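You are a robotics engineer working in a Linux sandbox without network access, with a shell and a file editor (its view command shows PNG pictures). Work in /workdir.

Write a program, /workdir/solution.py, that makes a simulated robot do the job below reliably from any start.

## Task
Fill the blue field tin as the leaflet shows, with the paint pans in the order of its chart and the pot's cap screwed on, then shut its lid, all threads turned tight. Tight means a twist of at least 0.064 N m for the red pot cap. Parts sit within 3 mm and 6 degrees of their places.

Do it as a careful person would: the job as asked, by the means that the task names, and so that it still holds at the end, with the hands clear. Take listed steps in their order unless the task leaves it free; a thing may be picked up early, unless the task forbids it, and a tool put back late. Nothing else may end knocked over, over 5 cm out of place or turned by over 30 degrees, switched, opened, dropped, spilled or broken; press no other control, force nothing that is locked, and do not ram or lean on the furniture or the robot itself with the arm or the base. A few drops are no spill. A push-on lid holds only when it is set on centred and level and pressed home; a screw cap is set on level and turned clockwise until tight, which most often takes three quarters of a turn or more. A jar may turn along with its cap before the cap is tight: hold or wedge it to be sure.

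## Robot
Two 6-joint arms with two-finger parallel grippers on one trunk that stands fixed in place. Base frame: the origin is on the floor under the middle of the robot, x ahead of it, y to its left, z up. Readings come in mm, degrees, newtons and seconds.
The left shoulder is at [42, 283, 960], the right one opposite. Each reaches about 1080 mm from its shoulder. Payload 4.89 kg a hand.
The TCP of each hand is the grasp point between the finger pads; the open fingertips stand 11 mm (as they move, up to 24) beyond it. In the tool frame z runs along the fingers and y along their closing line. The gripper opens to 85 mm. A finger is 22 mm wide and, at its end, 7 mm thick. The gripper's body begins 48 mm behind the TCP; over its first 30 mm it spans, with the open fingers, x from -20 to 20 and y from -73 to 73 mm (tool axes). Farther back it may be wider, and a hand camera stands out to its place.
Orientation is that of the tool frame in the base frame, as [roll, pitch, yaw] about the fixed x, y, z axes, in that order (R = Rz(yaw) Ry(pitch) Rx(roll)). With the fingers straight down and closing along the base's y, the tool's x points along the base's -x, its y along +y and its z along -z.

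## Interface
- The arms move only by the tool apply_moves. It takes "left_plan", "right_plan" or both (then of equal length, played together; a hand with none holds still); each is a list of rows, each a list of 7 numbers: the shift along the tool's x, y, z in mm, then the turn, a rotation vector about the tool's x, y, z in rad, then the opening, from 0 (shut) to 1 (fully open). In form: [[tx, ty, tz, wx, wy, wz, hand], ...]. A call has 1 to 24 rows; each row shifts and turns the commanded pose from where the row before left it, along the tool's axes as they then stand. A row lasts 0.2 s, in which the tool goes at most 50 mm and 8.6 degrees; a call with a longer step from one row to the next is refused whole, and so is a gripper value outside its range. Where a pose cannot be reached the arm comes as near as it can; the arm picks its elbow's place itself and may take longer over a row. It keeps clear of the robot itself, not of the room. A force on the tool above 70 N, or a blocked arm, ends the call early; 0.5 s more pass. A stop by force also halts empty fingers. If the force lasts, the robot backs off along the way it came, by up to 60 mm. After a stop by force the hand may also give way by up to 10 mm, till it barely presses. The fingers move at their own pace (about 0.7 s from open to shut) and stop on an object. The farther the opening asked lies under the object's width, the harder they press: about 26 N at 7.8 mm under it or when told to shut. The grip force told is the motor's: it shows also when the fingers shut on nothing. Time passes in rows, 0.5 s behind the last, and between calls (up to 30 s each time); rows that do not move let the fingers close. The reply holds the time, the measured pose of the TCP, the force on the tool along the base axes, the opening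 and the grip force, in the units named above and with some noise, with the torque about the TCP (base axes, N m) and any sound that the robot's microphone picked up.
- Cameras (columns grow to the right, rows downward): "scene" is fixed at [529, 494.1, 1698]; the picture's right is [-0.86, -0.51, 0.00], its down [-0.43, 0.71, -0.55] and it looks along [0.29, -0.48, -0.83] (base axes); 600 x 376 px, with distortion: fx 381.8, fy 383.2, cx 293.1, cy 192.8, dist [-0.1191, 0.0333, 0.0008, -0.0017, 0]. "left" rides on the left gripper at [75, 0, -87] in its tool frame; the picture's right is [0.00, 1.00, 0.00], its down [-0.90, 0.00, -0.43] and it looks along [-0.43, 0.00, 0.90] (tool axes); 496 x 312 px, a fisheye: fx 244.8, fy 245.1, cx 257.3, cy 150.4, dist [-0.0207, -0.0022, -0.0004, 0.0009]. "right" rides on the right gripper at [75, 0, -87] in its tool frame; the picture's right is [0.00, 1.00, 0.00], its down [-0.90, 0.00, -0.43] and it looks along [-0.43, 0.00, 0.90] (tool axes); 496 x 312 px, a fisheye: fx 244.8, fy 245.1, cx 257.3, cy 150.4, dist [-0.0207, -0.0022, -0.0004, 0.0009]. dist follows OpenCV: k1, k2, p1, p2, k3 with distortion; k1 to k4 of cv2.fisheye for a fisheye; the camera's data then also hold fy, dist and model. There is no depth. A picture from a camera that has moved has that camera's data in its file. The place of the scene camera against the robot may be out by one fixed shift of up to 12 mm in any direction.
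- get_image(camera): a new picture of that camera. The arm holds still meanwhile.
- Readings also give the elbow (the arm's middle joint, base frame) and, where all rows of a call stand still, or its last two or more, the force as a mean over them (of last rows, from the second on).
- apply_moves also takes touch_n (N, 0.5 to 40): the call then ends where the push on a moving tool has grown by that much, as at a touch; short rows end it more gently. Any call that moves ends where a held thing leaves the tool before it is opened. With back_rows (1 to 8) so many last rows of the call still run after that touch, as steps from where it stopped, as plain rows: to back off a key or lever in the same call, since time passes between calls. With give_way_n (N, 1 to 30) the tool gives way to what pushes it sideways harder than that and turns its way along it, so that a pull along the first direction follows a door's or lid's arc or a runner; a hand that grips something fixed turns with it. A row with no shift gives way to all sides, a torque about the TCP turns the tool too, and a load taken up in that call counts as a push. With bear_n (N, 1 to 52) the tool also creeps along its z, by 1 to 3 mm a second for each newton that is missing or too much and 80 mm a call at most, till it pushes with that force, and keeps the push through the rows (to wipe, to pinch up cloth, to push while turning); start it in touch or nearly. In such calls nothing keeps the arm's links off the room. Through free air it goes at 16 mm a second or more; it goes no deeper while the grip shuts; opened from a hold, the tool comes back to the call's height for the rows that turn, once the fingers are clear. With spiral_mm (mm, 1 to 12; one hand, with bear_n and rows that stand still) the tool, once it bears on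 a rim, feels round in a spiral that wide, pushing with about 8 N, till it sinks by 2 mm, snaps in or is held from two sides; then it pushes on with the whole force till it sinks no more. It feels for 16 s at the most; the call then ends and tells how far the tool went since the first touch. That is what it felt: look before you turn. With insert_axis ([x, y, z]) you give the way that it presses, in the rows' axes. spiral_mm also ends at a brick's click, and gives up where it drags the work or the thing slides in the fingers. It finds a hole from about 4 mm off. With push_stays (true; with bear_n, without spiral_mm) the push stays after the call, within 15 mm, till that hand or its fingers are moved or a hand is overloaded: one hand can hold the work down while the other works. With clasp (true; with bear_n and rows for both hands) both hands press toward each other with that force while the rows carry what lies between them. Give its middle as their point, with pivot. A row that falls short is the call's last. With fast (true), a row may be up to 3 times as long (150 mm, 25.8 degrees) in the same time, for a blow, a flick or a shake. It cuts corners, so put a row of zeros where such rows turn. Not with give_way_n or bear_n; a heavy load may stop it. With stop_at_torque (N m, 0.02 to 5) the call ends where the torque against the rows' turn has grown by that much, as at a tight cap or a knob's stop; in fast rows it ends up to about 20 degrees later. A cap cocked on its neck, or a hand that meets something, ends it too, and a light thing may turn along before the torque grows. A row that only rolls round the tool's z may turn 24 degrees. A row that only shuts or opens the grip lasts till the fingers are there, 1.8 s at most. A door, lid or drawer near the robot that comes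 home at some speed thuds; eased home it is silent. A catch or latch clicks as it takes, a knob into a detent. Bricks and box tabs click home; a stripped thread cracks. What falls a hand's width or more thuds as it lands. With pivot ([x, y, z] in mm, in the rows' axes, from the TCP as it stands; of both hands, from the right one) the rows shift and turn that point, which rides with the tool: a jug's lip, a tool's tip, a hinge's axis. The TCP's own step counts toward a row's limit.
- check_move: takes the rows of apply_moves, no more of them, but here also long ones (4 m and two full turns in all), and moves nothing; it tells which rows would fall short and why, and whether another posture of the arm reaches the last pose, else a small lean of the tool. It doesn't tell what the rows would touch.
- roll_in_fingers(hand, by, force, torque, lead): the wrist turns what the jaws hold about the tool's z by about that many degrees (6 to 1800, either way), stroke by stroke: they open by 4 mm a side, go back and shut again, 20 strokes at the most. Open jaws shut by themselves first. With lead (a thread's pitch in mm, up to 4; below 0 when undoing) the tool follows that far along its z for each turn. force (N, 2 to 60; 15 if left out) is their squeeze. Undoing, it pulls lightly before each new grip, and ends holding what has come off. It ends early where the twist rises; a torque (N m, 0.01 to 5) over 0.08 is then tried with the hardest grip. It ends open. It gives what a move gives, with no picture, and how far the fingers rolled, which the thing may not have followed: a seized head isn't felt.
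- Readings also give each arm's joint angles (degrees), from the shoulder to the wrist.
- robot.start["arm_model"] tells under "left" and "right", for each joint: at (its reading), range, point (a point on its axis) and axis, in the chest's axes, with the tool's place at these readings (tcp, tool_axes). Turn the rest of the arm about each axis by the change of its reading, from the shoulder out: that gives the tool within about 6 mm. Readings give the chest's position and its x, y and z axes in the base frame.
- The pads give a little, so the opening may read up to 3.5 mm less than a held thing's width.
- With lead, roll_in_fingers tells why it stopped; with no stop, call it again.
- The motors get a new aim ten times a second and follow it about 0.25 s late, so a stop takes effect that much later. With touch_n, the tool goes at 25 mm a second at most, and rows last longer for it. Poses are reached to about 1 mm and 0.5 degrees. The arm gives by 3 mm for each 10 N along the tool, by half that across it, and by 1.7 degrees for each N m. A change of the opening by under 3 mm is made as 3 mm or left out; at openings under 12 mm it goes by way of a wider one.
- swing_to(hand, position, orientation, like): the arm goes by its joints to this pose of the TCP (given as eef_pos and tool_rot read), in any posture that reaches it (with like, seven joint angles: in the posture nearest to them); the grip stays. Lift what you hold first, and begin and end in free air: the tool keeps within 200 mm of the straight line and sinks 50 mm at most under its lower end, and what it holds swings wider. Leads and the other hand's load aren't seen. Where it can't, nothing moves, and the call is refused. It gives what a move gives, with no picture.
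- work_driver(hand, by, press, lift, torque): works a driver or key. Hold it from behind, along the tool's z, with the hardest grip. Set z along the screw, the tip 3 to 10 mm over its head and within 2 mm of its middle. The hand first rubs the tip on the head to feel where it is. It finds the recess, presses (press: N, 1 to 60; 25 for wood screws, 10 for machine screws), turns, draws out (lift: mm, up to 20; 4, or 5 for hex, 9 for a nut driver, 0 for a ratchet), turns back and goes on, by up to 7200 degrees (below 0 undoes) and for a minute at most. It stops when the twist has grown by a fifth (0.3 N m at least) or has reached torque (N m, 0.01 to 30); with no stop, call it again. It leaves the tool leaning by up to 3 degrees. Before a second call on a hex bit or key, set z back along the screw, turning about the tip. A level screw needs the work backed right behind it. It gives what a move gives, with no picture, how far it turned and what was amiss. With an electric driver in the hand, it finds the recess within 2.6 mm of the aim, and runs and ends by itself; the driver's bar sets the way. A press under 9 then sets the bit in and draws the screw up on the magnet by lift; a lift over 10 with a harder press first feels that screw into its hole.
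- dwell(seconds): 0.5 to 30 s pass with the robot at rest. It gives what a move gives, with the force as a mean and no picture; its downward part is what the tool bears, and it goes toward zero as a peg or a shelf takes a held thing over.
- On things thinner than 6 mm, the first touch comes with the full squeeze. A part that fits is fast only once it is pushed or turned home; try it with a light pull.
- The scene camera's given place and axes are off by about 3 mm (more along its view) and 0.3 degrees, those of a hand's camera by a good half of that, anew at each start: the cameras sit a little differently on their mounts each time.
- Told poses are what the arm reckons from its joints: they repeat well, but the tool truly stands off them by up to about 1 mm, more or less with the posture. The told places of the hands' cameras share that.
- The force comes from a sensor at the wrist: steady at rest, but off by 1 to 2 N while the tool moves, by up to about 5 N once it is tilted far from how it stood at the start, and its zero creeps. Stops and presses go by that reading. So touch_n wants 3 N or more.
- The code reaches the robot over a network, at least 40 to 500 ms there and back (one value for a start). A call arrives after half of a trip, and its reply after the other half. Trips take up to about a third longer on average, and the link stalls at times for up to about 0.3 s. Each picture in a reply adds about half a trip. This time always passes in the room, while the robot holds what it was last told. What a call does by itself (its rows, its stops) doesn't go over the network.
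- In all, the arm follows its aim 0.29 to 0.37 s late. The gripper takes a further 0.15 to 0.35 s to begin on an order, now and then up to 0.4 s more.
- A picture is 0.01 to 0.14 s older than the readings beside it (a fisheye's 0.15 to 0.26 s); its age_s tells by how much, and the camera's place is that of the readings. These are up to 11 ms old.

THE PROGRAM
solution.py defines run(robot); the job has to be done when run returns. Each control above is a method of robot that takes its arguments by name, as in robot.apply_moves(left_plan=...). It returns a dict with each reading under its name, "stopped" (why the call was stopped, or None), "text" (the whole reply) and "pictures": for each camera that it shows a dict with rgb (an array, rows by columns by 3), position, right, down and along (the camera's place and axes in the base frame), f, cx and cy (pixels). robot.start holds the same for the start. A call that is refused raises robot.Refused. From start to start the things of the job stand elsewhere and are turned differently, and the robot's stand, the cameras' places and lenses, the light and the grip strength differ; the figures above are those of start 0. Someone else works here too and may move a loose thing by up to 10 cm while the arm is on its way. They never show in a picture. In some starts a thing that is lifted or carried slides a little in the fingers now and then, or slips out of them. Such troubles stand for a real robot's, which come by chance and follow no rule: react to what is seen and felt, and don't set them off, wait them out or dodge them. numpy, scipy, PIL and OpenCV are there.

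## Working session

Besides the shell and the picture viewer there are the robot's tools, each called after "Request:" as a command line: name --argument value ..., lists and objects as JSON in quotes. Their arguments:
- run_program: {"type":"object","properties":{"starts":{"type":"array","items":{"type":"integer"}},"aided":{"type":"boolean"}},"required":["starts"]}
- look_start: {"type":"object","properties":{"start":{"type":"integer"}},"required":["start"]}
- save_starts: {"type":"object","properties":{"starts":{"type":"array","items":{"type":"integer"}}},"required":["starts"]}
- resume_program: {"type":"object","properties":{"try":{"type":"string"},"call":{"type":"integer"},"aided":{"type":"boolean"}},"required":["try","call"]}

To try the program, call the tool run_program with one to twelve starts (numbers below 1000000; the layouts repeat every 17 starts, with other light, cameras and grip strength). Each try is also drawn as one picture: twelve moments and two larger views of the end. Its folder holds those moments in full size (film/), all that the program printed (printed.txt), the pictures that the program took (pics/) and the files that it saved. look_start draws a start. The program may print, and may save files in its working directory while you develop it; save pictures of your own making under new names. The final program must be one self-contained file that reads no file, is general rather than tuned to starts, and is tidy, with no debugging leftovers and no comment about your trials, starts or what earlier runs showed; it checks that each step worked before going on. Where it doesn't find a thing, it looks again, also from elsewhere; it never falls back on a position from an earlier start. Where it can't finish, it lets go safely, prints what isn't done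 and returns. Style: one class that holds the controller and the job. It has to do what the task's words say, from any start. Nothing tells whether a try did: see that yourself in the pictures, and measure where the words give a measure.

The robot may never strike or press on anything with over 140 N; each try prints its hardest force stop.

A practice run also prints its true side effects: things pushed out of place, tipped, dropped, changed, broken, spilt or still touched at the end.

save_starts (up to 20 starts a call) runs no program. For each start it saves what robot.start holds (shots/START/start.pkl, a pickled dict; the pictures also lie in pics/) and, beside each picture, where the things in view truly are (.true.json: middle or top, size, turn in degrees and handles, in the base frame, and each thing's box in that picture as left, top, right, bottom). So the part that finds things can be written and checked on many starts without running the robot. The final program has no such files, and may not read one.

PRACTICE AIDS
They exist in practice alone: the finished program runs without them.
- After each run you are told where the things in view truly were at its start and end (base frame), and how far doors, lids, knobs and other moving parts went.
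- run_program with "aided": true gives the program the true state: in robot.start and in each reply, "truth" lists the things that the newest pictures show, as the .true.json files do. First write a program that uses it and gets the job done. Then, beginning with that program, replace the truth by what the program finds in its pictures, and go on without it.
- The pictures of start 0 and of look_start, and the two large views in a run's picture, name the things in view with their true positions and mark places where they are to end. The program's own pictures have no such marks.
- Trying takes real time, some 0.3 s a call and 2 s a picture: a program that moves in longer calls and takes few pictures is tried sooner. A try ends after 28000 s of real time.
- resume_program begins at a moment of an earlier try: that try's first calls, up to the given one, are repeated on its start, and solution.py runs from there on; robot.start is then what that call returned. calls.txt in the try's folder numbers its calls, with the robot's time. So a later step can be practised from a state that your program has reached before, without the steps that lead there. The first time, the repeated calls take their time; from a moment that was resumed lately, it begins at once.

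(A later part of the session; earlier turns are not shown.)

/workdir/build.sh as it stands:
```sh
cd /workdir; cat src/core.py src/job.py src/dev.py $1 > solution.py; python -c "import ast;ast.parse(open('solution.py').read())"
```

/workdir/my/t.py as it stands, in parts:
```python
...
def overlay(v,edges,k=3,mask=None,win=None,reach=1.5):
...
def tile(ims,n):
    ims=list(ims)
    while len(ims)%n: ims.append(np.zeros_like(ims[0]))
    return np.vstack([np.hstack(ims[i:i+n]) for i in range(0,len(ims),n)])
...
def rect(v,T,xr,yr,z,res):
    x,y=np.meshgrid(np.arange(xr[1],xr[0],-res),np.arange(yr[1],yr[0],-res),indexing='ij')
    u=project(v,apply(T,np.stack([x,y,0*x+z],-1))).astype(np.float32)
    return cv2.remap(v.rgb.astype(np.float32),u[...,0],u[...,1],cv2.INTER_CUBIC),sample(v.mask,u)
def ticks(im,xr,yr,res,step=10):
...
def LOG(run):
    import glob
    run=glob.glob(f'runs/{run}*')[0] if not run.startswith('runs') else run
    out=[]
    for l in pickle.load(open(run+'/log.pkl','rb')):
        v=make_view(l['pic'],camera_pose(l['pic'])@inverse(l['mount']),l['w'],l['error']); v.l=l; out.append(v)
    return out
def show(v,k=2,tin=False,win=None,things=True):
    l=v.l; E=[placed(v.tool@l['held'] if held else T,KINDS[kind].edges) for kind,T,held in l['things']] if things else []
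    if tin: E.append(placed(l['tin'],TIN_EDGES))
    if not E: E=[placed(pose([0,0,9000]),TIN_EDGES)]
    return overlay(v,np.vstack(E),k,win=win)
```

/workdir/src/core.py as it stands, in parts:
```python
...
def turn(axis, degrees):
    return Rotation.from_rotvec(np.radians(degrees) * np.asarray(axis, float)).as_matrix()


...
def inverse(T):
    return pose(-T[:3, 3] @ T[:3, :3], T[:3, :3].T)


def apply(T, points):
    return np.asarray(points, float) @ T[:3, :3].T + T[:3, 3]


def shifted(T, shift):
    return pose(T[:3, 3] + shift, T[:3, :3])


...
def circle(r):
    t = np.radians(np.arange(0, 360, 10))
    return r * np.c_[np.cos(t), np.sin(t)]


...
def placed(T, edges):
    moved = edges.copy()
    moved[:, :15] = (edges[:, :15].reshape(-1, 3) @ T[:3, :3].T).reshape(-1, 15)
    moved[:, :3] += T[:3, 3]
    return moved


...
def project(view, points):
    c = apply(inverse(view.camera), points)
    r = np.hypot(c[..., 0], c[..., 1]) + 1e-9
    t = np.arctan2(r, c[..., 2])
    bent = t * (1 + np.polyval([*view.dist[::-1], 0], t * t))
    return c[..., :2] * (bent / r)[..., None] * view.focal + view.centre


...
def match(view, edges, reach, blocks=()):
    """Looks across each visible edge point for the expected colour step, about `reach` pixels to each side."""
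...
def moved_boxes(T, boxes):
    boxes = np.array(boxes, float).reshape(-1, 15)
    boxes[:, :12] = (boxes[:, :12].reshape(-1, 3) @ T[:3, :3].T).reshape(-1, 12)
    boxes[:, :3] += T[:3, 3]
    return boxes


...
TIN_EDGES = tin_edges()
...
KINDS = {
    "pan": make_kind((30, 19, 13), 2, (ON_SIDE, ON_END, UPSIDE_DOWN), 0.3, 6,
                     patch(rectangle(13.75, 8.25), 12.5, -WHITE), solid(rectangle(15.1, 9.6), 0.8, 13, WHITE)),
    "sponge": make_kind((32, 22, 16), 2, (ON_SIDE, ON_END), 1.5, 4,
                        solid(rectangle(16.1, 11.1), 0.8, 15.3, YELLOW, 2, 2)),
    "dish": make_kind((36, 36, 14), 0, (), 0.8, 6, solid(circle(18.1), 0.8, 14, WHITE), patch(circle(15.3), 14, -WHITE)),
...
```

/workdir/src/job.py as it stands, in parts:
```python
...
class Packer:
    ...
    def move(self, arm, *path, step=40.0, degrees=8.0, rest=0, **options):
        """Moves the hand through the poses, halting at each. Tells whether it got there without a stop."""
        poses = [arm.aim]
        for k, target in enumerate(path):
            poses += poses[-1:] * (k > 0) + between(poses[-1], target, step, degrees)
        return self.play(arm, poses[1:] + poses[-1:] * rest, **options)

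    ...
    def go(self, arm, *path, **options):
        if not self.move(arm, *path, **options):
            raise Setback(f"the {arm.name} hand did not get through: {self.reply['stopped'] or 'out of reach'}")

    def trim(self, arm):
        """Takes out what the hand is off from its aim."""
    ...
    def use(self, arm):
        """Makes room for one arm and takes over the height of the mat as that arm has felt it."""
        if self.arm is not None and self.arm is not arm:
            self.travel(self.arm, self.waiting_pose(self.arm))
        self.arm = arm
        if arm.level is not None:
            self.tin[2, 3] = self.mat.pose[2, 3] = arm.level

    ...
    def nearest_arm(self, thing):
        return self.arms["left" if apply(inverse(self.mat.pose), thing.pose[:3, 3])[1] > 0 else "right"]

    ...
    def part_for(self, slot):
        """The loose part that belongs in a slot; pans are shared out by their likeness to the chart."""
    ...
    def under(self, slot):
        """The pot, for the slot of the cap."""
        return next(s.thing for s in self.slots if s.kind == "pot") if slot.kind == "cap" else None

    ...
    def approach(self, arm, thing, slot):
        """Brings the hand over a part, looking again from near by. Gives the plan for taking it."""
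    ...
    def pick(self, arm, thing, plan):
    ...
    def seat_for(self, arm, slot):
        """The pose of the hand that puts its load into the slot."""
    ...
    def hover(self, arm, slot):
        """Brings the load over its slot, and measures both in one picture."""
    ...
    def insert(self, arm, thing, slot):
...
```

```bash
cd /workdir && ls runs/016_start31*/ runs/016_start31*/film; ls shots | head -30; cat my/tr.py; cat my/explore6.py | head -60
```

```text
runs/016_start31/:
calls.txt
film
film.png
log.pkl
notes.txt
pics
printed.txt
solution.py
state

runs/016_start31/film:
00_0s.png
01_27s.png
02_63s.png
03_107s.png
04_155s.png
05_197s.png
06_282s.png
07_349s.png
08_480s.png
09_593s.png
10_771s.png
11_829s.png
0
1
10
11
12
13
14
15
16
2
3
4
5
6
7
8
9
import json,sys
for s in map(int,sys.argv[1:]):
    T={}
    for c in ['scene','left','right']:
        for t in json.load(open(f'shots/{s}/pics/000_{c}.true.json'))['things']:
            T[t['name']]=t
    print('== start',s)
    for n,t in T.items():
        print('  %-22s'%n, t.get('centre'), t['size'], 'yaw',t['yaw'],'tilt',t['tilt'], t['foot_top_z'], {k:v for k,v in t.items() if k not in ('name','centre','size','yaw','tilt','foot_top_z','box')} or '')
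def run(robot):
    robot.start.update(robot.dwell(seconds=0.5))
    a=Exp(robot); a.grip['right']=1; a.grip['left']=1
    h='left'; T=np.array([638.5,-5,0.]); H=T+[61.5,0,772.5]
    R2=Rz(75)@Ry(-35)@DOWN
    a.go('right',[560,-350,1000],DOWN); a.go('right',tool_for_cam([640,-330,900],R2),R2)
    def pose(ang,r,gap,lean):
        t=np.radians(ang); along=np.array([-np.cos(t),0,np.sin(t)]); back=np.array([np.sin(t),0,np.cos(t)])
        P=H+along*r+back*(21.5+gap); R=Ry(-lean)@DOWN
        return P-R@np.array([11,0,24.3]),R
    a.go(h,[700,100,980],DOWN,grip=0)
    R=Ry(-15)@DOWN
    corner=lambda ang:H+120*np.array([-np.cos(np.radians(ang)),0,np.sin(np.radians(ang))])+21.5*np.array([np.sin(np.radians(ang)),0,np.cos(np.radians(ang))])
    c=corner(118)
    a.go(h,c+[8,0,40]-R@[11,0,12],R); a.go(h,c+[8,0,0]-R@[11,0,12],R,step=10,touch_n=5); print(brief(a.last,h)); a.snap('right','l118')
    for ang in (112,104,96,88,80,72):
        a.go(h,corner(ang)-R@[11,0,12],R,step=4); print(ang,brief(a.last,h)); a.snap('right',f'l{ang}')
    for ang in (60,45,30,20,10,5,2,0):
        p,R=pose(ang,108,0,0); a.go(h,p,R,step=4,ang=2,touch_n=8); print(ang,brief(a.last,h)); a.snap('right',f'l{ang}')
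```

View /workdir/runs/016_start31/film.png

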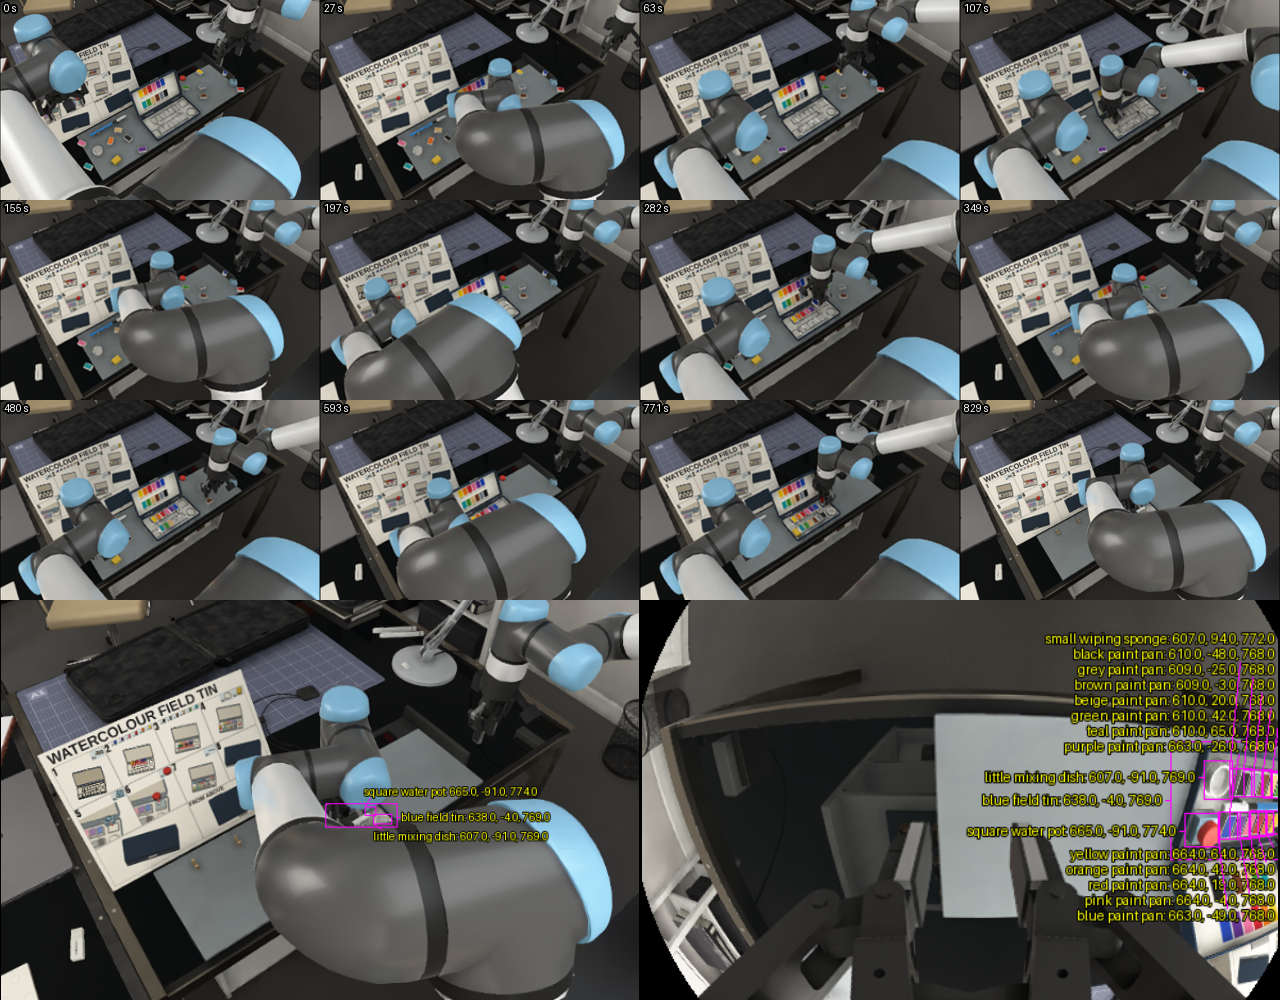

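```bash
cd /workdir && python my/tr.py 0 && cat > my/a1.py <<'E'
import sys; sys.path.insert(0,'my')
from t import *
for r in ['016_start31','016_start17','016_start21']:
    L=LOG(r); v=L[-1]; print(r,len(L))
    T={}
    for w in L:
        for t in w.l['truth'] or []: T[t['name']]=t
    tin=[t for n,t in T.items() if 'tin' in n][0]
    print(tin)
    R=turn(Z,-tin['yaw'])
    for n,t in T.items():
        if t.get('centre'): print('  %-22s'%n,(R@(np.array(t['centre'])-tin['centre'])),round(t['yaw']-tin['yaw'],1),t['tilt'],t['foot_top_z'])
E
python my/a1.py
```

```text
== start 0
  blue field tin         [788.0, -55.0, 769.0] [232.0, 125.0, 22.0] yaw -90.0 tilt 0 [758.0, 780.0] 
  yellow paint pan       [912.0, -415.0, 764.0] [19.0, 30.0, 13.0] yaw 11.0 tilt 0 [758.0, 771.0] 
  orange paint pan       [821.0, 325.0, 760.0] [19.0, 30.0, 13.0] yaw -84.0 tilt 33 [749.0, 770.0] 
  red paint pan          [800.0, -326.0, 764.0] [19.0, 30.0, 13.0] yaw -73.0 tilt 0 [758.0, 771.0] 
  pink paint pan         [795.0, 171.0, 764.0] [19.0, 30.0, 13.0] yaw 178.0 tilt 0 [758.0, 771.0] 
  purple paint pan       [735.0, 148.0, 764.0] [19.0, 30.0, 13.0] yaw 93.0 tilt 0 [758.0, 771.0] 
  blue paint pan         [719.0, -343.0, 764.0] [19.0, 30.0, 13.0] yaw -8.0 tilt 0 [758.0, 771.0] 
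  teal paint pan         [810.0, 114.0, 764.0] [19.0, 30.0, 13.0] yaw -93.0 tilt 0 [758.0, 771.0] 
  green paint pan        [897.0, -325.0, 764.0] [19.0, 30.0, 13.0] yaw 116.0 tilt 0 [758.0, 771.0] 
  beige paint pan        [863.0, 151.0, 764.0] [19.0, 30.0, 13.0] yaw 159.0 tilt 0 [758.0, 771.0] 
  brown paint pan        [771.0, -439.0, 759.0] [19.0, 30.0, 13.0] yaw -98.0 tilt 90 [750.0, 769.0] 
  grey paint pan         [801.0, -382.0, 764.0] [19.0, 30.0, 13.0] yaw 113.0 tilt 0 [758.0, 771.0] 
  black paint pan        [775.0, 242.0, 764.0] [19.0, 30.0, 13.0] yaw -173.0 tilt 0 [758.0, 771.0] 
  small wiping sponge    [732.0, 328.0, 763.0] [22.0, 32.0, 16.0] yaw 30.0 tilt 16 [749.0, 776.0] 
  little mixing dish     [905.0, 334.0, 757.0] [36.0, 36.0, 14.0] yaw 95.0 tilt 0 [750.0, 764.0] 
  square water pot       [907.0, -246.0, 770.0] [32.0, 32.0, 24.0] yaw -78.0 tilt 0 [758.0, 782.0] 
016_start31 107
{'name': 'blue field tin', 'centre': [638.0, -4.0, 769.0], 'size': [232.0, 125.0, 22.0], 'yaw': -90.0, 'tilt': 0, 'foot_top_z': [758.0, 780.0]}
  blue field tin         [0. 0. 0.] 0.0 0 [758.0, 780.0]
  yellow paint pan       [-68.  26.  -1.] 180.0 0 [762.0, 775.0]
  orange paint pan       [-46.  26.  -1.] 180.0 0 [762.0, 775.0]
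  red paint pan          [-23.  26.  -1.] 179.0 0 [762.0, 775.0]
  pink paint pan         [ 0. 26. -1.] 180.0 0 [762.0, 775.0]
  purple paint pan       [22. 25. -1.] 0.0 0 [762.0, 775.0]
  blue paint pan         [45. 25. -1.] 180.0 0 [762.0, 775.0]
  teal paint pan         [-69. -28.  -1.] 180.0 0 [762.0, 775.0]
  green paint pan        [-46. -28.  -1.] 179.0 0 [762.0, 775.0]
  beige paint pan        [-24. -28.  -1.] 0.0 0 [762.0, 775.0]
  brown paint pan        [ -1. -29.  -1.] 180.0 0 [762.0, 775.0]
  grey paint pan         [ 21. -29.  -1.] 180.0 0 [762.0, 775.0]
  black paint pan        [ 44. -28.  -1.] 0.0 0 [762.0, 775.0]
  small wiping sponge    [-98. -31.   3.] 180.0 11 [762.0, 782.0]
  little mixing dish     [ 87. -31.   0.] 89.0 0 [762.0, 776.0]
  square water pot       [87. 27.  5.] 91.0 0 [762.0, 786.0]
016_start17 109
{'name': 'blue field tin', 'centre': [789.0, -55.0, 769.0], 'size': [232.0, 125.0, 22.0], 'yaw': -90.0, 'tilt': 0, 'foot_top_z': [758.0, 780.0]}
  blue field tin         [0. 0. 0.] 0.0 0 [758.0, 780.0]
  yellow paint pan       [-68.  26.  -1.] 180.0 0 [762.0, 775.0]
  orange paint pan       [-46.  26.  -1.] 180.0 0 [762.0, 775.0]
  red paint pan          [-23.  26.  -1.] 180.0 0 [762.0, 775.0]
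  pink paint pan         [-1. 26. -1.] 1.0 0 [762.0, 775.0]
  purple paint pan       [22. 25. -1.] 0.0 0 [762.0, 775.0]
  blue paint pan         [44. 25. -1.] 0.0 0 [762.0, 775.0]
  teal paint pan         [-68. -29.  -1.] 0.0 0 [762.0, 775.0]
  green paint pan        [-46. -28.  -1.] 0.0 0 [762.0, 775.0]
  beige paint pan        [-23. -28.  -1.] 0.0 0 [762.0, 775.0]
  brown paint pan        [ -1. -28.  -1.] 181.0 0 [762.0, 775.0]
  grey paint pan         [ 21. -29.   1.] 180.0 15 [762.0, 779.0]
  black paint pan        [ 44. -28.  -1.] 0.0 0 [762.0, 775.0]
  small wiping sponge    [-96. -31.   3.] 180.0 14 [762.0, 783.0]
  little mixing dish     [ 88. -30.   0.] 9.0 0 [762.0, 776.0]
  square water pot       [87. 28.  5.] 181.0 0 [762.0, 786.0]
016_start21 119
{'name': 'blue field tin', 'centre': [738.0, -58.0, 769.0], 'size': [232.0, 125.0, 22.0], 'yaw': -90.0, 'tilt': 0, 'foot_top_z': [758.0, 780.0]}
  blue field tin         [0. 0. 0.] 0.0 0 [758.0, 780.0]
  yellow paint pan       [-69.  25.  -1.] 180.0 0 [762.0, 775.0]
  orange paint pan       [-46.  26.  -1.] 0.0 0 [762.0, 775.0]
  red paint pan          [-24.  26.  -1.] 181.0 0 [762.0, 775.0]
  pink paint pan         [-1. 26. -1.] 0.0 0 [762.0, 775.0]
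  purple paint pan       [22. 26. -1.] 0.0 0 [762.0, 775.0]
  blue paint pan         [44. 26. -1.] 180.0 0 [762.0, 775.0]
  teal paint pan         [-68. -28.  -1.] 0.0 0 [762.0, 775.0]
  green paint pan        [-46. -28.  -1.] 1.0 0 [762.0, 775.0]
  beige paint pan        [-23. -28.  -1.] 0.0 0 [762.0, 775.0]
  brown paint pan        [ -1. -28.  -1.] 0.0 0 [762.0, 775.0]
  grey paint pan         [ 22. -28.  -1.] 0.0 0 [762.0, 775.0]
  black paint pan        [ 44. -28.   1.] 180.0 9 [762.0, 777.0]
  small wiping sponge    [-96. -32.   3.] 0.0 14 [762.0, 783.0]
  little mixing dish     [ 87. -30.   0.] 120.0 0 [762.0, 776.0]
  square water pot       [87. 28.  5.] 91.0 0 [762.0, 786.0]
```

```bash
cd /workdir && cat > my/a2.py <<'E'
import sys; sys.path.insert(0,'my')
from t import *
ims=[]
for r in ['016_start31','016_start17']:
    L=LOG(r)
    for i in (2,3,4):
        v=L[i]; T=L[6].l['tin']; v.camera=v.tool@L[6].l['error']@inverse(v.tool)@v.told
        if L[6].l['h']!=v.l['h']: T=L[5].l['tin']; v.camera=v.tool@L[5].l['error']@inverse(v.tool)@v.told
        im,m=rect(v,T,(-62,5),(50,120),8,0.17)
        ims.append(ticks(im*1.1,(-62,5),(50,120),0.17,10))
        print(i,v.l['h'],apply(inverse(T),v.camera[:3,3]))
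cv2.imwrite('pics/a2.png',tile(ims,3))
E
python my/a2.py
```

```text
2 left [-24.49 -66.52 161.87]
3 left [-95.18  12.27 162.78]
4 left [-24.69  87.03 163.18]
2 left [-22.49 -66.84 161.75]
3 left [-97.44   9.87 161.97]
4 left [-25.74  86.45 162.07]
```

View /workdir/pics/a2.png

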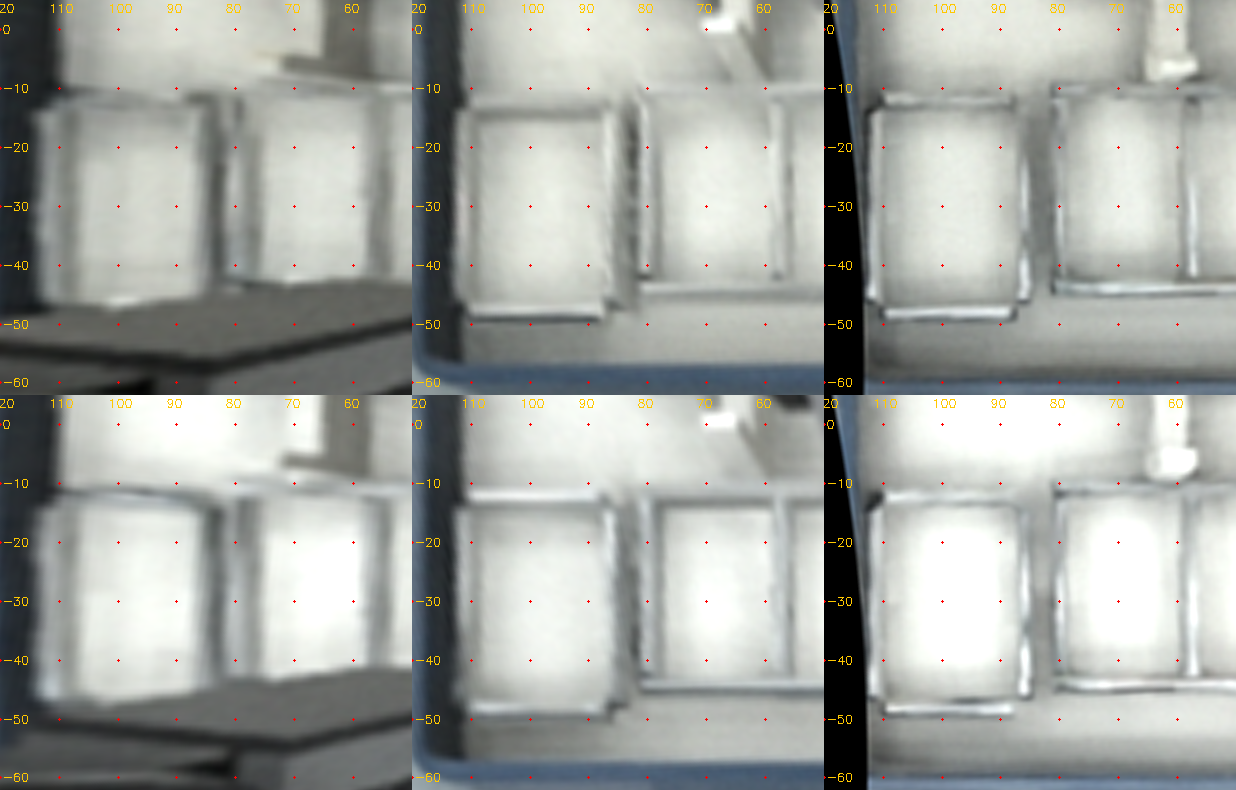

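```bash
cd /workdir && ls runs/016_start31/state && ls my/*.py | tr '\n' ' ' && cat > my/x1.py <<'E'
def _exp(j):
    slot=j.slots[8]; thing=j.part_for(slot); arm=j.nearest_arm(thing); j.use(arm)
    plan=j.approach(arm,thing,slot); j.pick(arm,thing,plan)
    def ft(): return np.array(j.reply[arm.name+'_contact_force']),np.array(j.reply[arm.name+'_ft_torque'])
    for off in [(0,0),(0,.8),(0,1.6),(0,2.4),(0,-.8),(0,-1.6),(0,-2.4),(.8,0),(1.6,0),(2.4,0),(-.8,0),(-1.6,0),(-2.4,0),(1.5,1.5),(-1.5,1.5),(0,0)]:
        j.hover(arm,slot); target=j.seat_for(arm,slot); T=shifted(target,[*off,0])
        j.go(arm,shifted(T,7*Z),step=5); j.trim(arm); j.move(arm,rest=3); f0,t0=ft()
        j.move(arm,shifted(T,-3*Z),step=1.5,touch_n=4)
        j.note('EXP',off,'touch',arm.tool[:3,3]-target[:3,3])
        for b in (6,14):
            j.move(arm,rest=7,bear_n=b); f,t=ft()
            j.note('EXP    bear',b,arm.tool[:3,3]-target[:3,3],f-f0,(t-t0)*100)
        j.go(arm,shifted(arm.aim,20*Z),step=5)
RESUME=('/workdir/runs/016_start31/state/273.pkl',273,_exp)
E
sh build.sh my/x1.py; cat > my/a3.py <<'E'
import sys; sys.path.insert(0,'my')
from t import *
L=LOG('016_start31')
cv2.imwrite('pics/a3.png',tile([show(L[i],5,win=(L[i].tool[:3,3]+L[i].tool[:3,2]*22,60)) for i in (87,88,89,72)],2))
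E
python my/a3.py
```

```text
100.pkl
119.pkl
140.pkl
162.pkl
216.pkl
254.pkl
273.pkl
292.pkl
336.pkl
372.pkl
428.pkl
445.pkl
464.pkl
484.pkl
540.pkl
558.pkl
61.pkl
my/a1.py my/a2.py my/cal1.py my/cal2.py my/d1.py my/d2.py my/d3.py my/d4.py my/ed.py my/explore1.py my/explore2.py my/explore3.py my/explore4.py my/explore5.py my/explore6.py my/explore7.py my/leaf.py my/lib.py my/m1.py my/m2.py my/mont.py my/t.py my/tr.py my/v.py 
```

View /workdir/pics/a3.png

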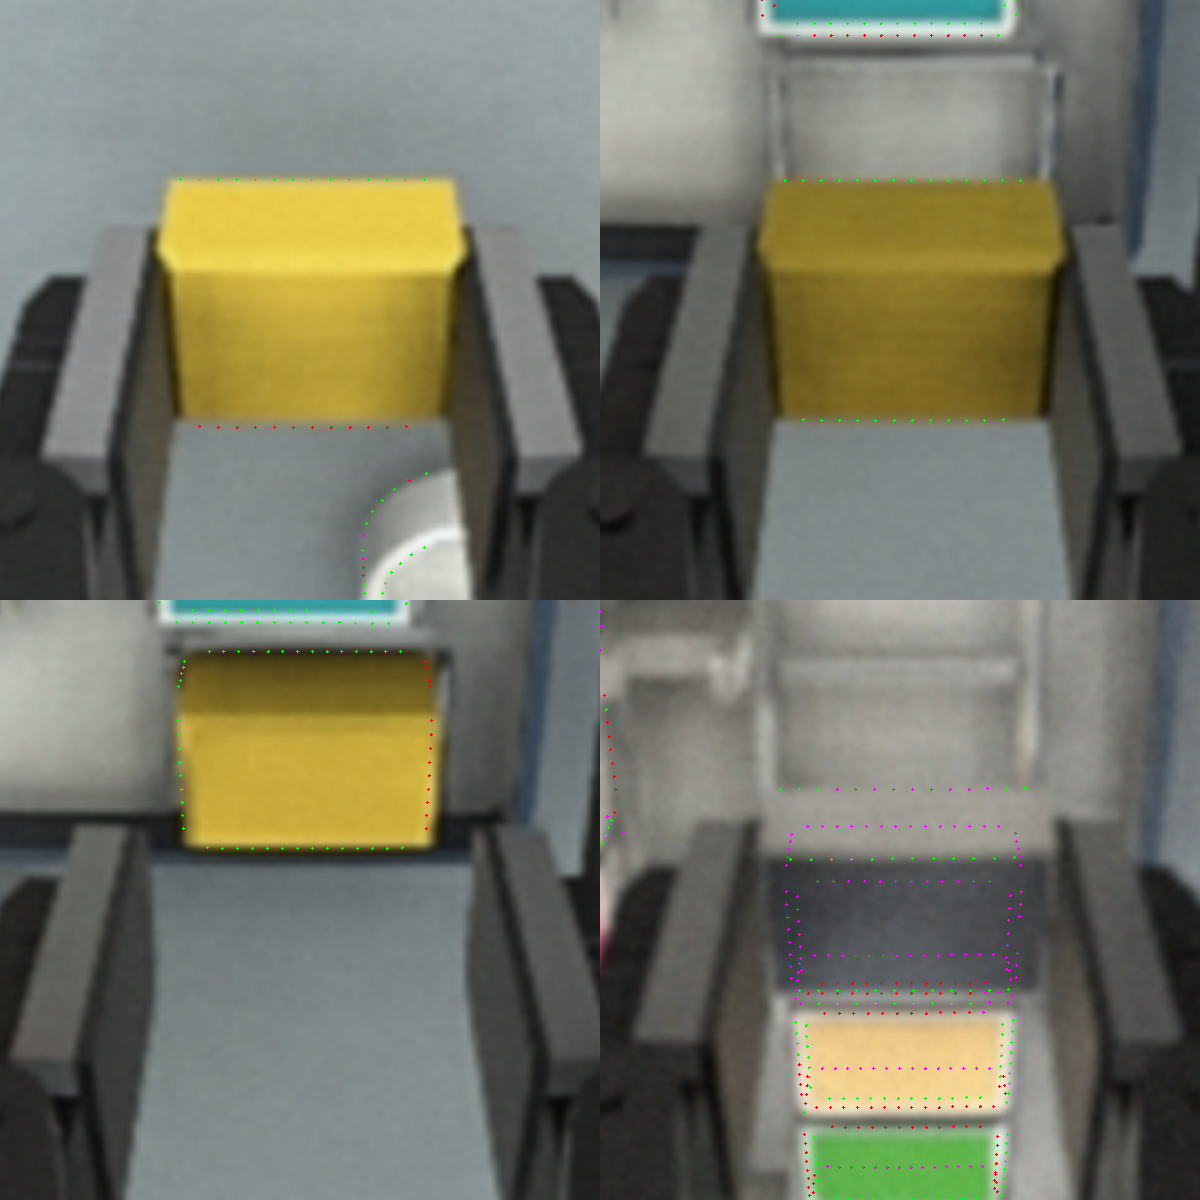

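Request:
resume_program --try "016_start31" --call 273 --aided true

```text
start 31: the program ran to its end; ended at 637 s after 168 calls; force stops 0; side effects: field beige is still touched; picture: runs/017_start31/film.png
truly, at the start (base frame, mm): blue field tin middle [638.0, -5.0, 769.0], turned -90.0 degrees; yellow paint pan middle [768.0, -287.0, 764.0], turned -83.0 degrees; orange paint pan middle [683.0, 262.0, 764.0], turned -136.0 degrees; red paint pan middle [568.0, -367.0, 764.0], turned 140.0 degrees; pink paint pan middle [740.0, 361.0, 764.0], turned -61.0 degrees; purple paint pan middle [579.0, 182.0, 764.0], turned 158.0 degrees; blue paint pan middle [692.0, -390.0, 760.0], turned -147.0 degrees; teal paint pan middle [641.0, 384.0, 756.0], turned 121.0 degrees; green paint pan middle [728.0, -163.0, 764.0], turned 130.0 degrees; beige paint pan middle [710.0, 212.0, 764.0], turned 138.0 degrees; brown paint pan middle [641.0, -194.0, 764.0], turned -31.0 degrees; grey paint pan middle [687.0, -228.0, 764.0], turned -14.0 degrees; black paint pan middle [654.0, 200.0, 764.0], turned 106.0 degrees; small wiping sponge middle [599.0, 286.0, 766.0], turned 8.0 degrees; little mixing dish middle [675.0, 325.0, 765.0], turned -90.0 degrees; square water pot middle [620.0, -373.0, 770.0], turned 48.0 degrees
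truly, at the end (base frame, mm): blue field tin middle [639.0, -4.0, 769.0], turned -91.0 degrees; yellow paint pan middle [665.0, 65.0, 768.0], turned 89.0 degrees; orange paint pan middle [665.0, 42.0, 768.0], turned 89.0 degrees; red paint pan middle [664.0, 20.0, 768.0], turned 89.0 degrees; pink paint pan middle [664.0, -3.0, 768.0], turned 89.0 degrees; purple paint pan middle [664.0, -25.0, 768.0], turned -90.0 degrees; blue paint pan middle [664.0, -48.0, 768.0], turned 89.0 degrees; teal paint pan middle [611.0, 66.0, 768.0], turned 89.0 degrees; green paint pan middle [611.0, 43.0, 768.0], turned 89.0 degrees; beige paint pan middle [611.0, 20.0, 782.0], turned -91.0 degrees; brown paint pan middle [641.0, -194.0, 764.0], turned -31.0 degrees; grey paint pan middle [687.0, -228.0, 764.0], turned -14.0 degrees; black paint pan middle [655.0, 200.0, 764.0], turned 106.0 degrees; small wiping sponge middle [600.0, 286.0, 766.0], turned 8.0 degrees; little mixing dish middle [676.0, 325.0, 765.0], turned -90.0 degrees; square water pot middle [620.0, -373.0, 770.0], turned 48.0 degrees
real 842 s, 441 calls, 18 pictures
```

```bash
cd /workdir && grep -v REPLY runs/017_start31/notes.txt | cut -c12-150; grep REPLY runs/017_start31/notes.txt | head -5 | cut -c1-300
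```

```text
p-1  colour gap 0.23 [0.2 3.7]
p-1  PLAN paint pan 9 left True 0.65 flat [  0.    0.   -0.  -40.6] [ 0.  -0.   0.  89.6] 44.00 [ 0.   0.  23.3]
p0   close look 0.90 flat 0.00 [-0.1 -0.  -0.  -0.   0.  -1.4]
p0   colour gap 0.65 [0.6 3.7]
p0   gripped 30.00 28.50 [ 0.1  0.1  0.  -0.4  0.3  0.1]
p1   held 0.87 [-0.3  0.  -0.2  0.1  1.  -0.5]
p2   held 0.68 [-0.1  0.  -0.1  0.  -0.9 -0.1]
p2   tin 0.84 [0.7 0.4 0.2]
p2   EXP (0, 0) touch [ 0.3 -0.2  3.2]
p2   EXP    bear 6 [ 0.1 -0.4  2.9] [-2.8  0.6  6.3] [-3. -8.  1.]
p2   EXP    bear 14 [-0.1 -0.6 -0.2] [-3.7  1.6 14.4] [-3.  7.  4.]
p3   held 0.93 [-0.2 -0.   0.1 -0.  -0.6  0.2]
p3   tin 0.84 [ 0.2  0.1 -0.1]
p3   EXP (0, 0.8) touch [0.7 0.6 3.1]
p3   EXP    bear 6 [0.5 0.3 2.8] [-2.2  0.2  6.7] [ 0. -1.  5.]
p3   EXP    bear 14 [ 0.7 -0.  -0.3] [-3.7 -1.4  6.1] [-12.  -3.   5.]
p4   held 0.80 [-0.2  0.  -0.1 -0.  -0.9  0.2]
p4   tin 0.84 [ 0.7  0.9 -0.3]
p4   EXP (0, 1.6) touch [-0.6  1.5  3.8]
p4   EXP    bear 6 [0.5 1.3 3.5] [-1.3 -2.7  3.3] [-12. -14.  -3.]
p4   EXP    bear 14 [0.4 0.4 2.3] [-3.9 -2.7 12.1] [ -6. -26.  -1.]
p5   held 0.74 [ 0.   0.  -0.1 -0.  -0.3  0.1]
p5   tin 0.83 [0.1 0.4 0. ]
p5   EXP (0, 2.4) touch [-0.   3.1  4.8]
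p5   EXP    bear 6 [0.3 2.8 4.7] [-1.1  0.6  5.9] [8. 2. 1.]
p5   EXP    bear 14 [0.4 2.3 4.7] [-1.4 -0.9 13.8] [25.  5.  1.]
p6   held 0.94 [ 0.1 -0.  -0.   0.   0.4  0. ]
p6   tin 0.82 [-0.3 -0.3 -0. ]
p6   EXP (0, -0.8) touch [ 0.5 -0.5  2.7]
p6   EXP    bear 6 [ 0.2 -0.6 -0.2] [-2.1  1.2  8.3] [-2. -2.  2.]
p6   EXP    bear 14 [ 0.4 -0.8 -0.4] [-4.6  2.3 17.1] [ 6. -1.  3.]
p7   held 0.97 [ 0.   0.  -0.   0.  -0.1 -0. ]
p7   tin 0.82 [ 0.6 -0.1 -0. ]
p7   EXP (0, -1.6) touch [ 0.1 -1.2  2.8]
p7   EXP    bear 6 [ 0.2 -1.2  2.6] [-2.8  1.5  5.4] [18. 11.  1.]
p7   EXP    bear 14 [ 0.1 -1.3  2.4] [-4.1  4.9 13.8] [23. 12. -1.]
p8   held 0.83 [ 0.   0.  -0.1 -0.  -0.1  0.1]
p8   tin 0.83 [-0.  -0.1 -0. ]
p8   EXP (0, -2.4) touch [-0.2 -1.4  3.1]
p8   EXP    bear 6 [-0.3 -1.3  2.7] [0.2 3.4 6.4] [13. 10. -5.]
p8   EXP    bear 14 [-0.1 -1.5 -0.7] [-1.3  3.8 15.2] [24. 14. -4.]
p9   held 0.72 [-0.7  0.  -0.2 -0.  -3.2  0.1]
p9   tin 0.84 [-0.1 -0.6  0.2]
p9   EXP (0.8, 0) touch [0.6 0.1 3.4]
p9   EXP    bear 6 [ 0.5 -0.3  3. ] [-4.2  2.   6.8] [6. 7. 7.]
p9   EXP    bear 14 [ 1.  -0.5 -0.2] [-6.   3.3 13.7] [15. 12. -3.]
p10  held 0.95 [ 0.7  0.  -0.1 -0.   2.3  0.1]
p10  tin 0.84 [ 0.8 -0.6 -0.1]
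p10  EXP (1.6, 0) touch [1.4 0.7 3.6]
p10  EXP    bear 6 [1.  0.6 3.2] [-2.8  0.5  6.3] [12. -5.  4.]
p10  EXP    bear 14 [ 0.4 -0.2 -0.4] [-3.3 -2.3  8.5] [10. 11.  0.]
p11  held 0.83 [-0.4  0.  -0.3  0.  -1.1 -0.2]
p11  tin 0.84 [ 0.8  0.2 -0.2]
p11  EXP (2.4, 0) touch [ 2.6 -0.1  4.5]
p11  EXP    bear 6 [ 3.  -0.3  4.3] [-1.6  0.5  6.6] [  5. -13.   3.]
p11  EXP    bear 14 [ 3.1 -0.5  4. ] [-0.6  1.5 14.4] [ 11. -20.   3.]
p12  held 0.92 [ 0.3 -0.   0.   0.1  1.5 -0.4]
p12  tin 0.83 [ 0.2 -0.1 -0. ]
p12  EXP (-0.8, 0) touch [-0.7  0.3 -0.1]
p12  EXP    bear 6 [-0.5  0.2 -0.2] [-1.3 -0.3  6.5] [17. -8.  2.]
p12  EXP    bear 14 [-0.5 -0.  -0.3] [-1.2 -0.8 12.9] [22. -2.  2.]
p13  held 0.89 [ 0.  -0.   0.   0.   0.3 -0.3]
p13  tin 0.84 [-0.9 -0.3  0.2]
p13  EXP (-1.6, 0) touch [-0.7  0.1  2.4]
p13  EXP    bear 6 [-0.7 -0.1 -0.3] [3.2 1.3 1.4] [ -9. -13.   4.]
p13  EXP    bear 14 [-0.7 -0.3 -0.5] [-0.2  2.8 15.2] [ 1. -1.  4.]
p14  held 0.85 [-0.1 -0.   0.   0.  -0.2 -0.1]
p14  tin 0.84 [-1.5  0.1  0.2]
p14  EXP (-2.4, 0) touch [-2.7 -0.3  4.3]
p14  EXP    bear 6 [-2.5 -0.4  4.2] [-0.6  0.9  7.1] [-2. 10. -1.]
p14  EXP    bear 14 [-2.3 -0.4  4. ] [-0.7  0.6 15.3] [-5. 19. -1.]
p15  held 0.91 [-0.1 -0.   0.1 -0.   0.1  0.2]
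p15  tin 0.83 [ 0.  -0.1 -0. ]
p15  EXP (1.5, 1.5) touch [2.  1.7 3.7]
p15  EXP    bear 6 [1.8 1.3 3.3] [-1.9  0.6  6.3] [7. 1. 6.]
p15  EXP    bear 14 [1.5 0.9 3. ] [-5.4 -0.5 15.2] [11. 12. 11.]
p16  held 0.74 [-0.   0.  -0.  -0.  -0.2  0. ]
p16  tin 0.82 [ 0.4  0.2 -0.1]
p16  EXP (-1.5, 1.5) touch [-1.2  0.8  2.9]
p16  EXP    bear 6 [-0.9  0.6  2.2] [ 0.1 -4.   5.8] [ 5. 16.  5.]
p16  EXP    bear 14 [-0.5  0.4 -0.5] [-1.4 -0.2 14.5] [13. 15.  0.]
p17  held 0.94 [-0.  -0.   0.  -0.   0.6  0.2]
p17  tin 0.83 [-0.6  0.9 -0.3]
p17  EXP (0, 0) touch [ 0.1 -0.1  2.2]
p17  EXP    bear 6 [ 0.4 -0.1 -0.6] [-2.6  0.9  7.5] [ 5. -8.  2.]
p17  EXP    bear 14 [ 0.5 -0.3 -0.7] [-3.7  1.8 14.4] [5. 4. 2.]
```

```bash
cd /workdir && ls pics | tr '\n' ' '; cat > my/x2.py <<'E'
def _exp(j):
    slot=j.slots[15]; thing=j.part_for(slot); arm=j.nearest_arm(thing); j.use(arm)
    plan=j.approach(arm,thing,slot); j.pick(arm,thing,plan)
    def ft(): return np.array(j.reply[arm.name+'_contact_force']),np.array(j.reply[arm.name+'_ft_torque'])
    j.under(slot).pose=j.tin@j.slots[14].pose
    for off in [(0,0),(0,1),(0,2),(0,3),(0,-1),(0,-2),(0,-3),(1,0),(2,0),(3,0),(-1,0),(-2,0),(-3,0),(0,0)]:
        j.hover(arm,slot); target=j.seat_for(arm,slot); T=shifted(target,[*off,0])
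        j.go(arm,shifted(T,7*Z),step=5); j.trim(arm); j.move(arm,rest=3); f0,t0=ft()
        j.move(arm,shifted(T,-3*Z),step=1.5,touch_n=4)
        j.note('EXP',off,'touch',arm.tool[:3,3]-target[:3,3])
        for b in (14,):
            j.move(arm,rest=10,bear_n=b); f,t=ft()
            j.note('EXP    bear',b,arm.tool[:3,3]-target[:3,3],f-f0,(t-t0)*100)
        j.move(arm,shifted(arm.aim,20*Z),step=3,touch_n=8)
RESUME=('/workdir/runs/016_start31/state/484.pkl',484,_exp)
E
sh build.sh my/x2.py
```

```text
a2.png a3.png 
```

Request:
resume_program --try "016_start31" --call 484 --aided true

```text
start 31: the program ran to its end; ended at 901 s after 139 calls; force stops 0; side effects: field pot cap is still touched; picture: runs/018_start31/film.png
truly, at the start (base frame, mm): blue field tin middle [638.0, -5.0, 769.0], turned -90.0 degrees; yellow paint pan middle [768.0, -287.0, 764.0], turned -83.0 degrees; orange paint pan middle [683.0, 262.0, 764.0], turned -136.0 degrees; red paint pan middle [568.0, -367.0, 764.0], turned 140.0 degrees; pink paint pan middle [740.0, 361.0, 764.0], turned -61.0 degrees; purple paint pan middle [579.0, 182.0, 764.0], turned 158.0 degrees; blue paint pan middle [692.0, -390.0, 760.0], turned -147.0 degrees; teal paint pan middle [641.0, 384.0, 756.0], turned 121.0 degrees; green paint pan middle [728.0, -163.0, 764.0], turned 130.0 degrees; beige paint pan middle [710.0, 212.0, 764.0], turned 138.0 degrees; brown paint pan middle [641.0, -194.0, 764.0], turned -31.0 degrees; grey paint pan middle [687.0, -228.0, 764.0], turned -14.0 degrees; black paint pan middle [654.0, 200.0, 764.0], turned 106.0 degrees; small wiping sponge middle [599.0, 286.0, 766.0], turned 8.0 degrees; little mixing dish middle [675.0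, 325.0, 765.0], turned -90.0 degrees; square water pot middle [620.0, -373.0, 770.0], turned 48.0 degrees
truly, at the end (base frame, mm): blue field tin middle [635.0, -2.0, 769.0], turned -92.0 degrees; yellow paint pan middle [662.0, 66.0, 768.0], turned 88.0 degrees; orange paint pan middle [662.0, 43.0, 768.0], turned 89.0 degrees; red paint pan middle [661.0, 21.0, 768.0], turned 88.0 degrees; pink paint pan middle [660.0, -2.0, 768.0], turned 88.0 degrees; purple paint pan middle [660.0, -24.0, 768.0], turned -91.0 degrees; blue paint pan middle [659.0, -47.0, 768.0], turned 89.0 degrees; teal paint pan middle [609.0, 67.0, 768.0], turned 88.0 degrees; green paint pan middle [608.0, 44.0, 768.0], turned 88.0 degrees; beige paint pan middle [607.0, 22.0, 768.0], turned -92.0 degrees; brown paint pan middle [606.0, -1.0, 768.0], turned 88.0 degrees; grey paint pan middle [606.0, -23.0, 768.0], turned 89.0 degrees; black paint pan middle [606.0, -46.0, 768.0], turned -92.0 degrees; small wiping sponge middle [606.0, 97.0, 770.0], turned 88.0 degrees; little mixing dish middle [603.0, -88.0, 769.0], turned -2.0 degrees; square water pot middle [657.0, -91.0, 790.0], turned -2.0 degrees
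real 673 s, 623 calls, 18 pictures
```

```bash
cd /workdir && grep -v "REPLY\|colour" runs/018_start31/notes.txt | cut -c12-150; grep REPLY runs/018_start31/notes.txt | head -5 | cut -c1-300
```

```text
p-1  PLAN cap right True 0.08 flat [ -0.   -0.    0.  -15.2] [ 0.  -0.   0.  -0.4] 42.00 [ 0.   0.  21.7]
p0   close look 0.92 flat 0.00 [-1.1 -0.1  0.   0.   0.   1.8]
p0   gripped 28.10 28.10 [ 0.7 -0.3  0.1 -0.   0.4  0.2]
p1   held 0.83 [ 0.1  0.2 -0.2 -0.  -1.5 -0. ]
p2   held 0.91 [-0.1  0.2  0.  -0.  -0.  -0. ]
p2   tin 0.44 [-0.2 -0.5  0.3]
p3   search tin 0.73
p4   held 0.95 [ 0.   0.  -0.   0.  -0.7  0. ]
p4   tin 0.65 [-0.2  0.4 -0. ]
p4   EXP (0, 0) touch [0.2 0.3 0.7]
p4   EXP    bear 14 [0.5 0.6 0. ] [-1.7  0.5 13.2] [-2.  1. -1.]
p5   held 0.98 [-0.2 -0.   0.  -0.  -0.3 -0. ]
p5   tin 0.65 [ 0.   0.5 -0. ]
p5   EXP (0, 1) touch [-0.5  0.3  0.5]
p5   EXP    bear 14 [0.1 0.8 0. ] [-1.9 -3.5 15.7] [-4. -8.  3.]
p6   held 0.99 [-0.   0.  -0.   0.  -0.2  0. ]
p6   tin 0.64 [-0.5  0.2 -0.1]
p6   EXP (0, 2) touch [-0.4  1.8  4.3]
p6   EXP    bear 14 [ 0.4  1.4 -0. ] [-1.2 -6.6 13.5] [-22.  -8.   1.]
p7   held 0.98 [ 0.1 -0.  -0.1  0.  -0.8  0. ]
p7   tin 0.60 [-0.4  1.4 -0.2]
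p7   EXP (0, 3) touch [-0.3  4.5  5.2]
p7   EXP    bear 14 [0.3 4.8 4.2] [-0.6 -0.2 13.2] [25.  2.  1.]
p8   held 0.99 [ 0.  -0.  -0.  -0.  -0.5 -0. ]
p8   tin 0.56 [0.2 0.9 0.1]
p8   EXP (0, -1) touch [ 0.6 -0.1  2.8]
p8   EXP    bear 14 [ 0.5 -0.7  0.2] [-1.7  1.1 15.2] [6. 5. 2.]
p9   held 0.98 [-0.   0.  -0.  -0.  -0.4 -0. ]
p9   tin 0.63 [-0.5 -0.6 -0.1]
p9   EXP (0, -2) touch [ 0.3 -3.6  5. ]
p9   EXP    bear 14 [ 0.6 -3.4  4.6] [ 0.7  0.2 15.4] [-21.   4.   1.]
p10  held 0.98 [ 0.  -0.  -0.1 -0.  -0.7 -0. ]
p10  tin 0.58 [ 0.1 -0.3  0.1]
p10  EXP (0, -3) touch [-0.2 -5.4  5.2]
p10  EXP    bear 14 [ 0.1 -5.   4.3] [ 0.5 -0.2 12.6] [-13.  -2.   0.]
p11  held 0.97 [ 0.   0.  -0.1 -0.  -0.7 -0. ]
p11  tin 0.58 [ 0.6 -0.2  0.1]
p11  EXP (1, 0) touch [0.2 0.  0.7]
p11  EXP    bear 14 [0.6 0.2 0. ] [-2.1  0.6 13.9] [-4.  0.  2.]
p12  held 0.95 [ 0.  -0.  -0.1  0.  -0.6  0. ]
p12  tin 0.60 [-0.1  0.1 -0.2]
p12  EXP (2, 0) touch [1.6 0.7 3.6]
p12  EXP    bear 14 [1.3 0.8 0.2] [-4.1  0.1 16.1] [ 0. -3.  2.]
p13  held 0.97 [ 0.   0.  -0.1 -0.  -0.5 -0. ]
p13  tin 0.58 [ 0.3 -0.1  0.2]
p13  EXP (3, 0) touch [ 2.6 -0.3  0.9]
p13  EXP    bear 14 [2.4 0.2 0.1] [-1.  -0.8 13. ] [  1. -12.   0.]
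p14  held 0.96 [ 0.  -0.  -0.   0.  -0.3  0. ]
p14  tin 0.60 [ 1.2 -0.5  0.5]
p14  EXP (-1, 0) touch [-0.8 -0.1  1. ]
p14  EXP    bear 14 [-1.1  0.4  0.3] [ 0.6 -1.  13. ] [ 6. -2.  1.]
p15  held 0.96 [-0.   0.  -0.1 -0.  -0.5 -0. ]
p15  tin 0.60 [-1.  -0.  -0.3]
p15  EXP (-2, 0) touch [-2.   0.1  3.5]
p15  EXP    bear 14 [-2.5  0.3  0.4] [ 0.5 -0.7 13.3] [ 0. -1. -1.]
p16  held 0.97 [ 0.1 -0.  -0.   0.  -0.3  0. ]
p16  tin 0.63 [-1.8  0.4 -0.8]
p16  EXP (-3, 0) touch [-4.8  0.5  5.1]
p16  EXP    bear 14 [-3.2  0.2  2.4] [ 3.5 -0.2 13.1] [ 3.  0. -2.]
p17  held 0.89 [ 0.   0.   0.2 -0.   0.8 -0. ]
p17  tin 0.65 [-1.5  0.2 -0.5]
p17  EXP (0, 0) touch [-0.4 -0.4  2.7]
p17  EXP    bear 14 [ 0.1 -0.1  2.1] [ 0.3 -0.4 13.2] [-6. -3.  1.]
```

```bash
cd /workdir && cat > my/a3.py <<'E'
import sys; sys.path.insert(0,'my')
from t import *
L=LOG('018_start31'); M=LOG('016_start31')
ims=[]
for v,w in ((L[2],L[3]),(L[5],L[6]),(M[96],M[97]),(M[72],M[73])):
    l=w.l; T=l['tin']
    B=np.vstack([moved_boxes(v.tool@v.l['held'] if h else P,KINDS[k].box) for k,P,h in v.l['things']])
    im=cv2.resize(v.rgb[:,:,::-1],None,fx=1,fy=1)
    ims.append(overlay(v,placed(T,TIN_EDGES),2,mask=None)[:520,150:850] if 0 else None)
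    m=match(v,placed(T,TIN_EDGES),1.5,B); k=2
    im=cv2.resize(v.rgb[:,:,::-1],None,fx=k,fy=k,interpolation=cv2.INTER_CUBIC)
    for p,o,t in zip(project(v,m[0]),m[2],m[3]):
        c=(0,255,0) if t>.5 and abs(o)<.8 else (0,0,255) if t>.5 else (255,0,255)
        cv2.circle(im,tuple(np.round(((p+.5)*k-.5)*4).astype(int)),8,c,-1,shift=2)
    ims[-1]=im[:480,130:900]
cv2.imwrite('pics/a3.png',tile(ims,2))
E
python my/a3.py
```

```text
(no output)
```

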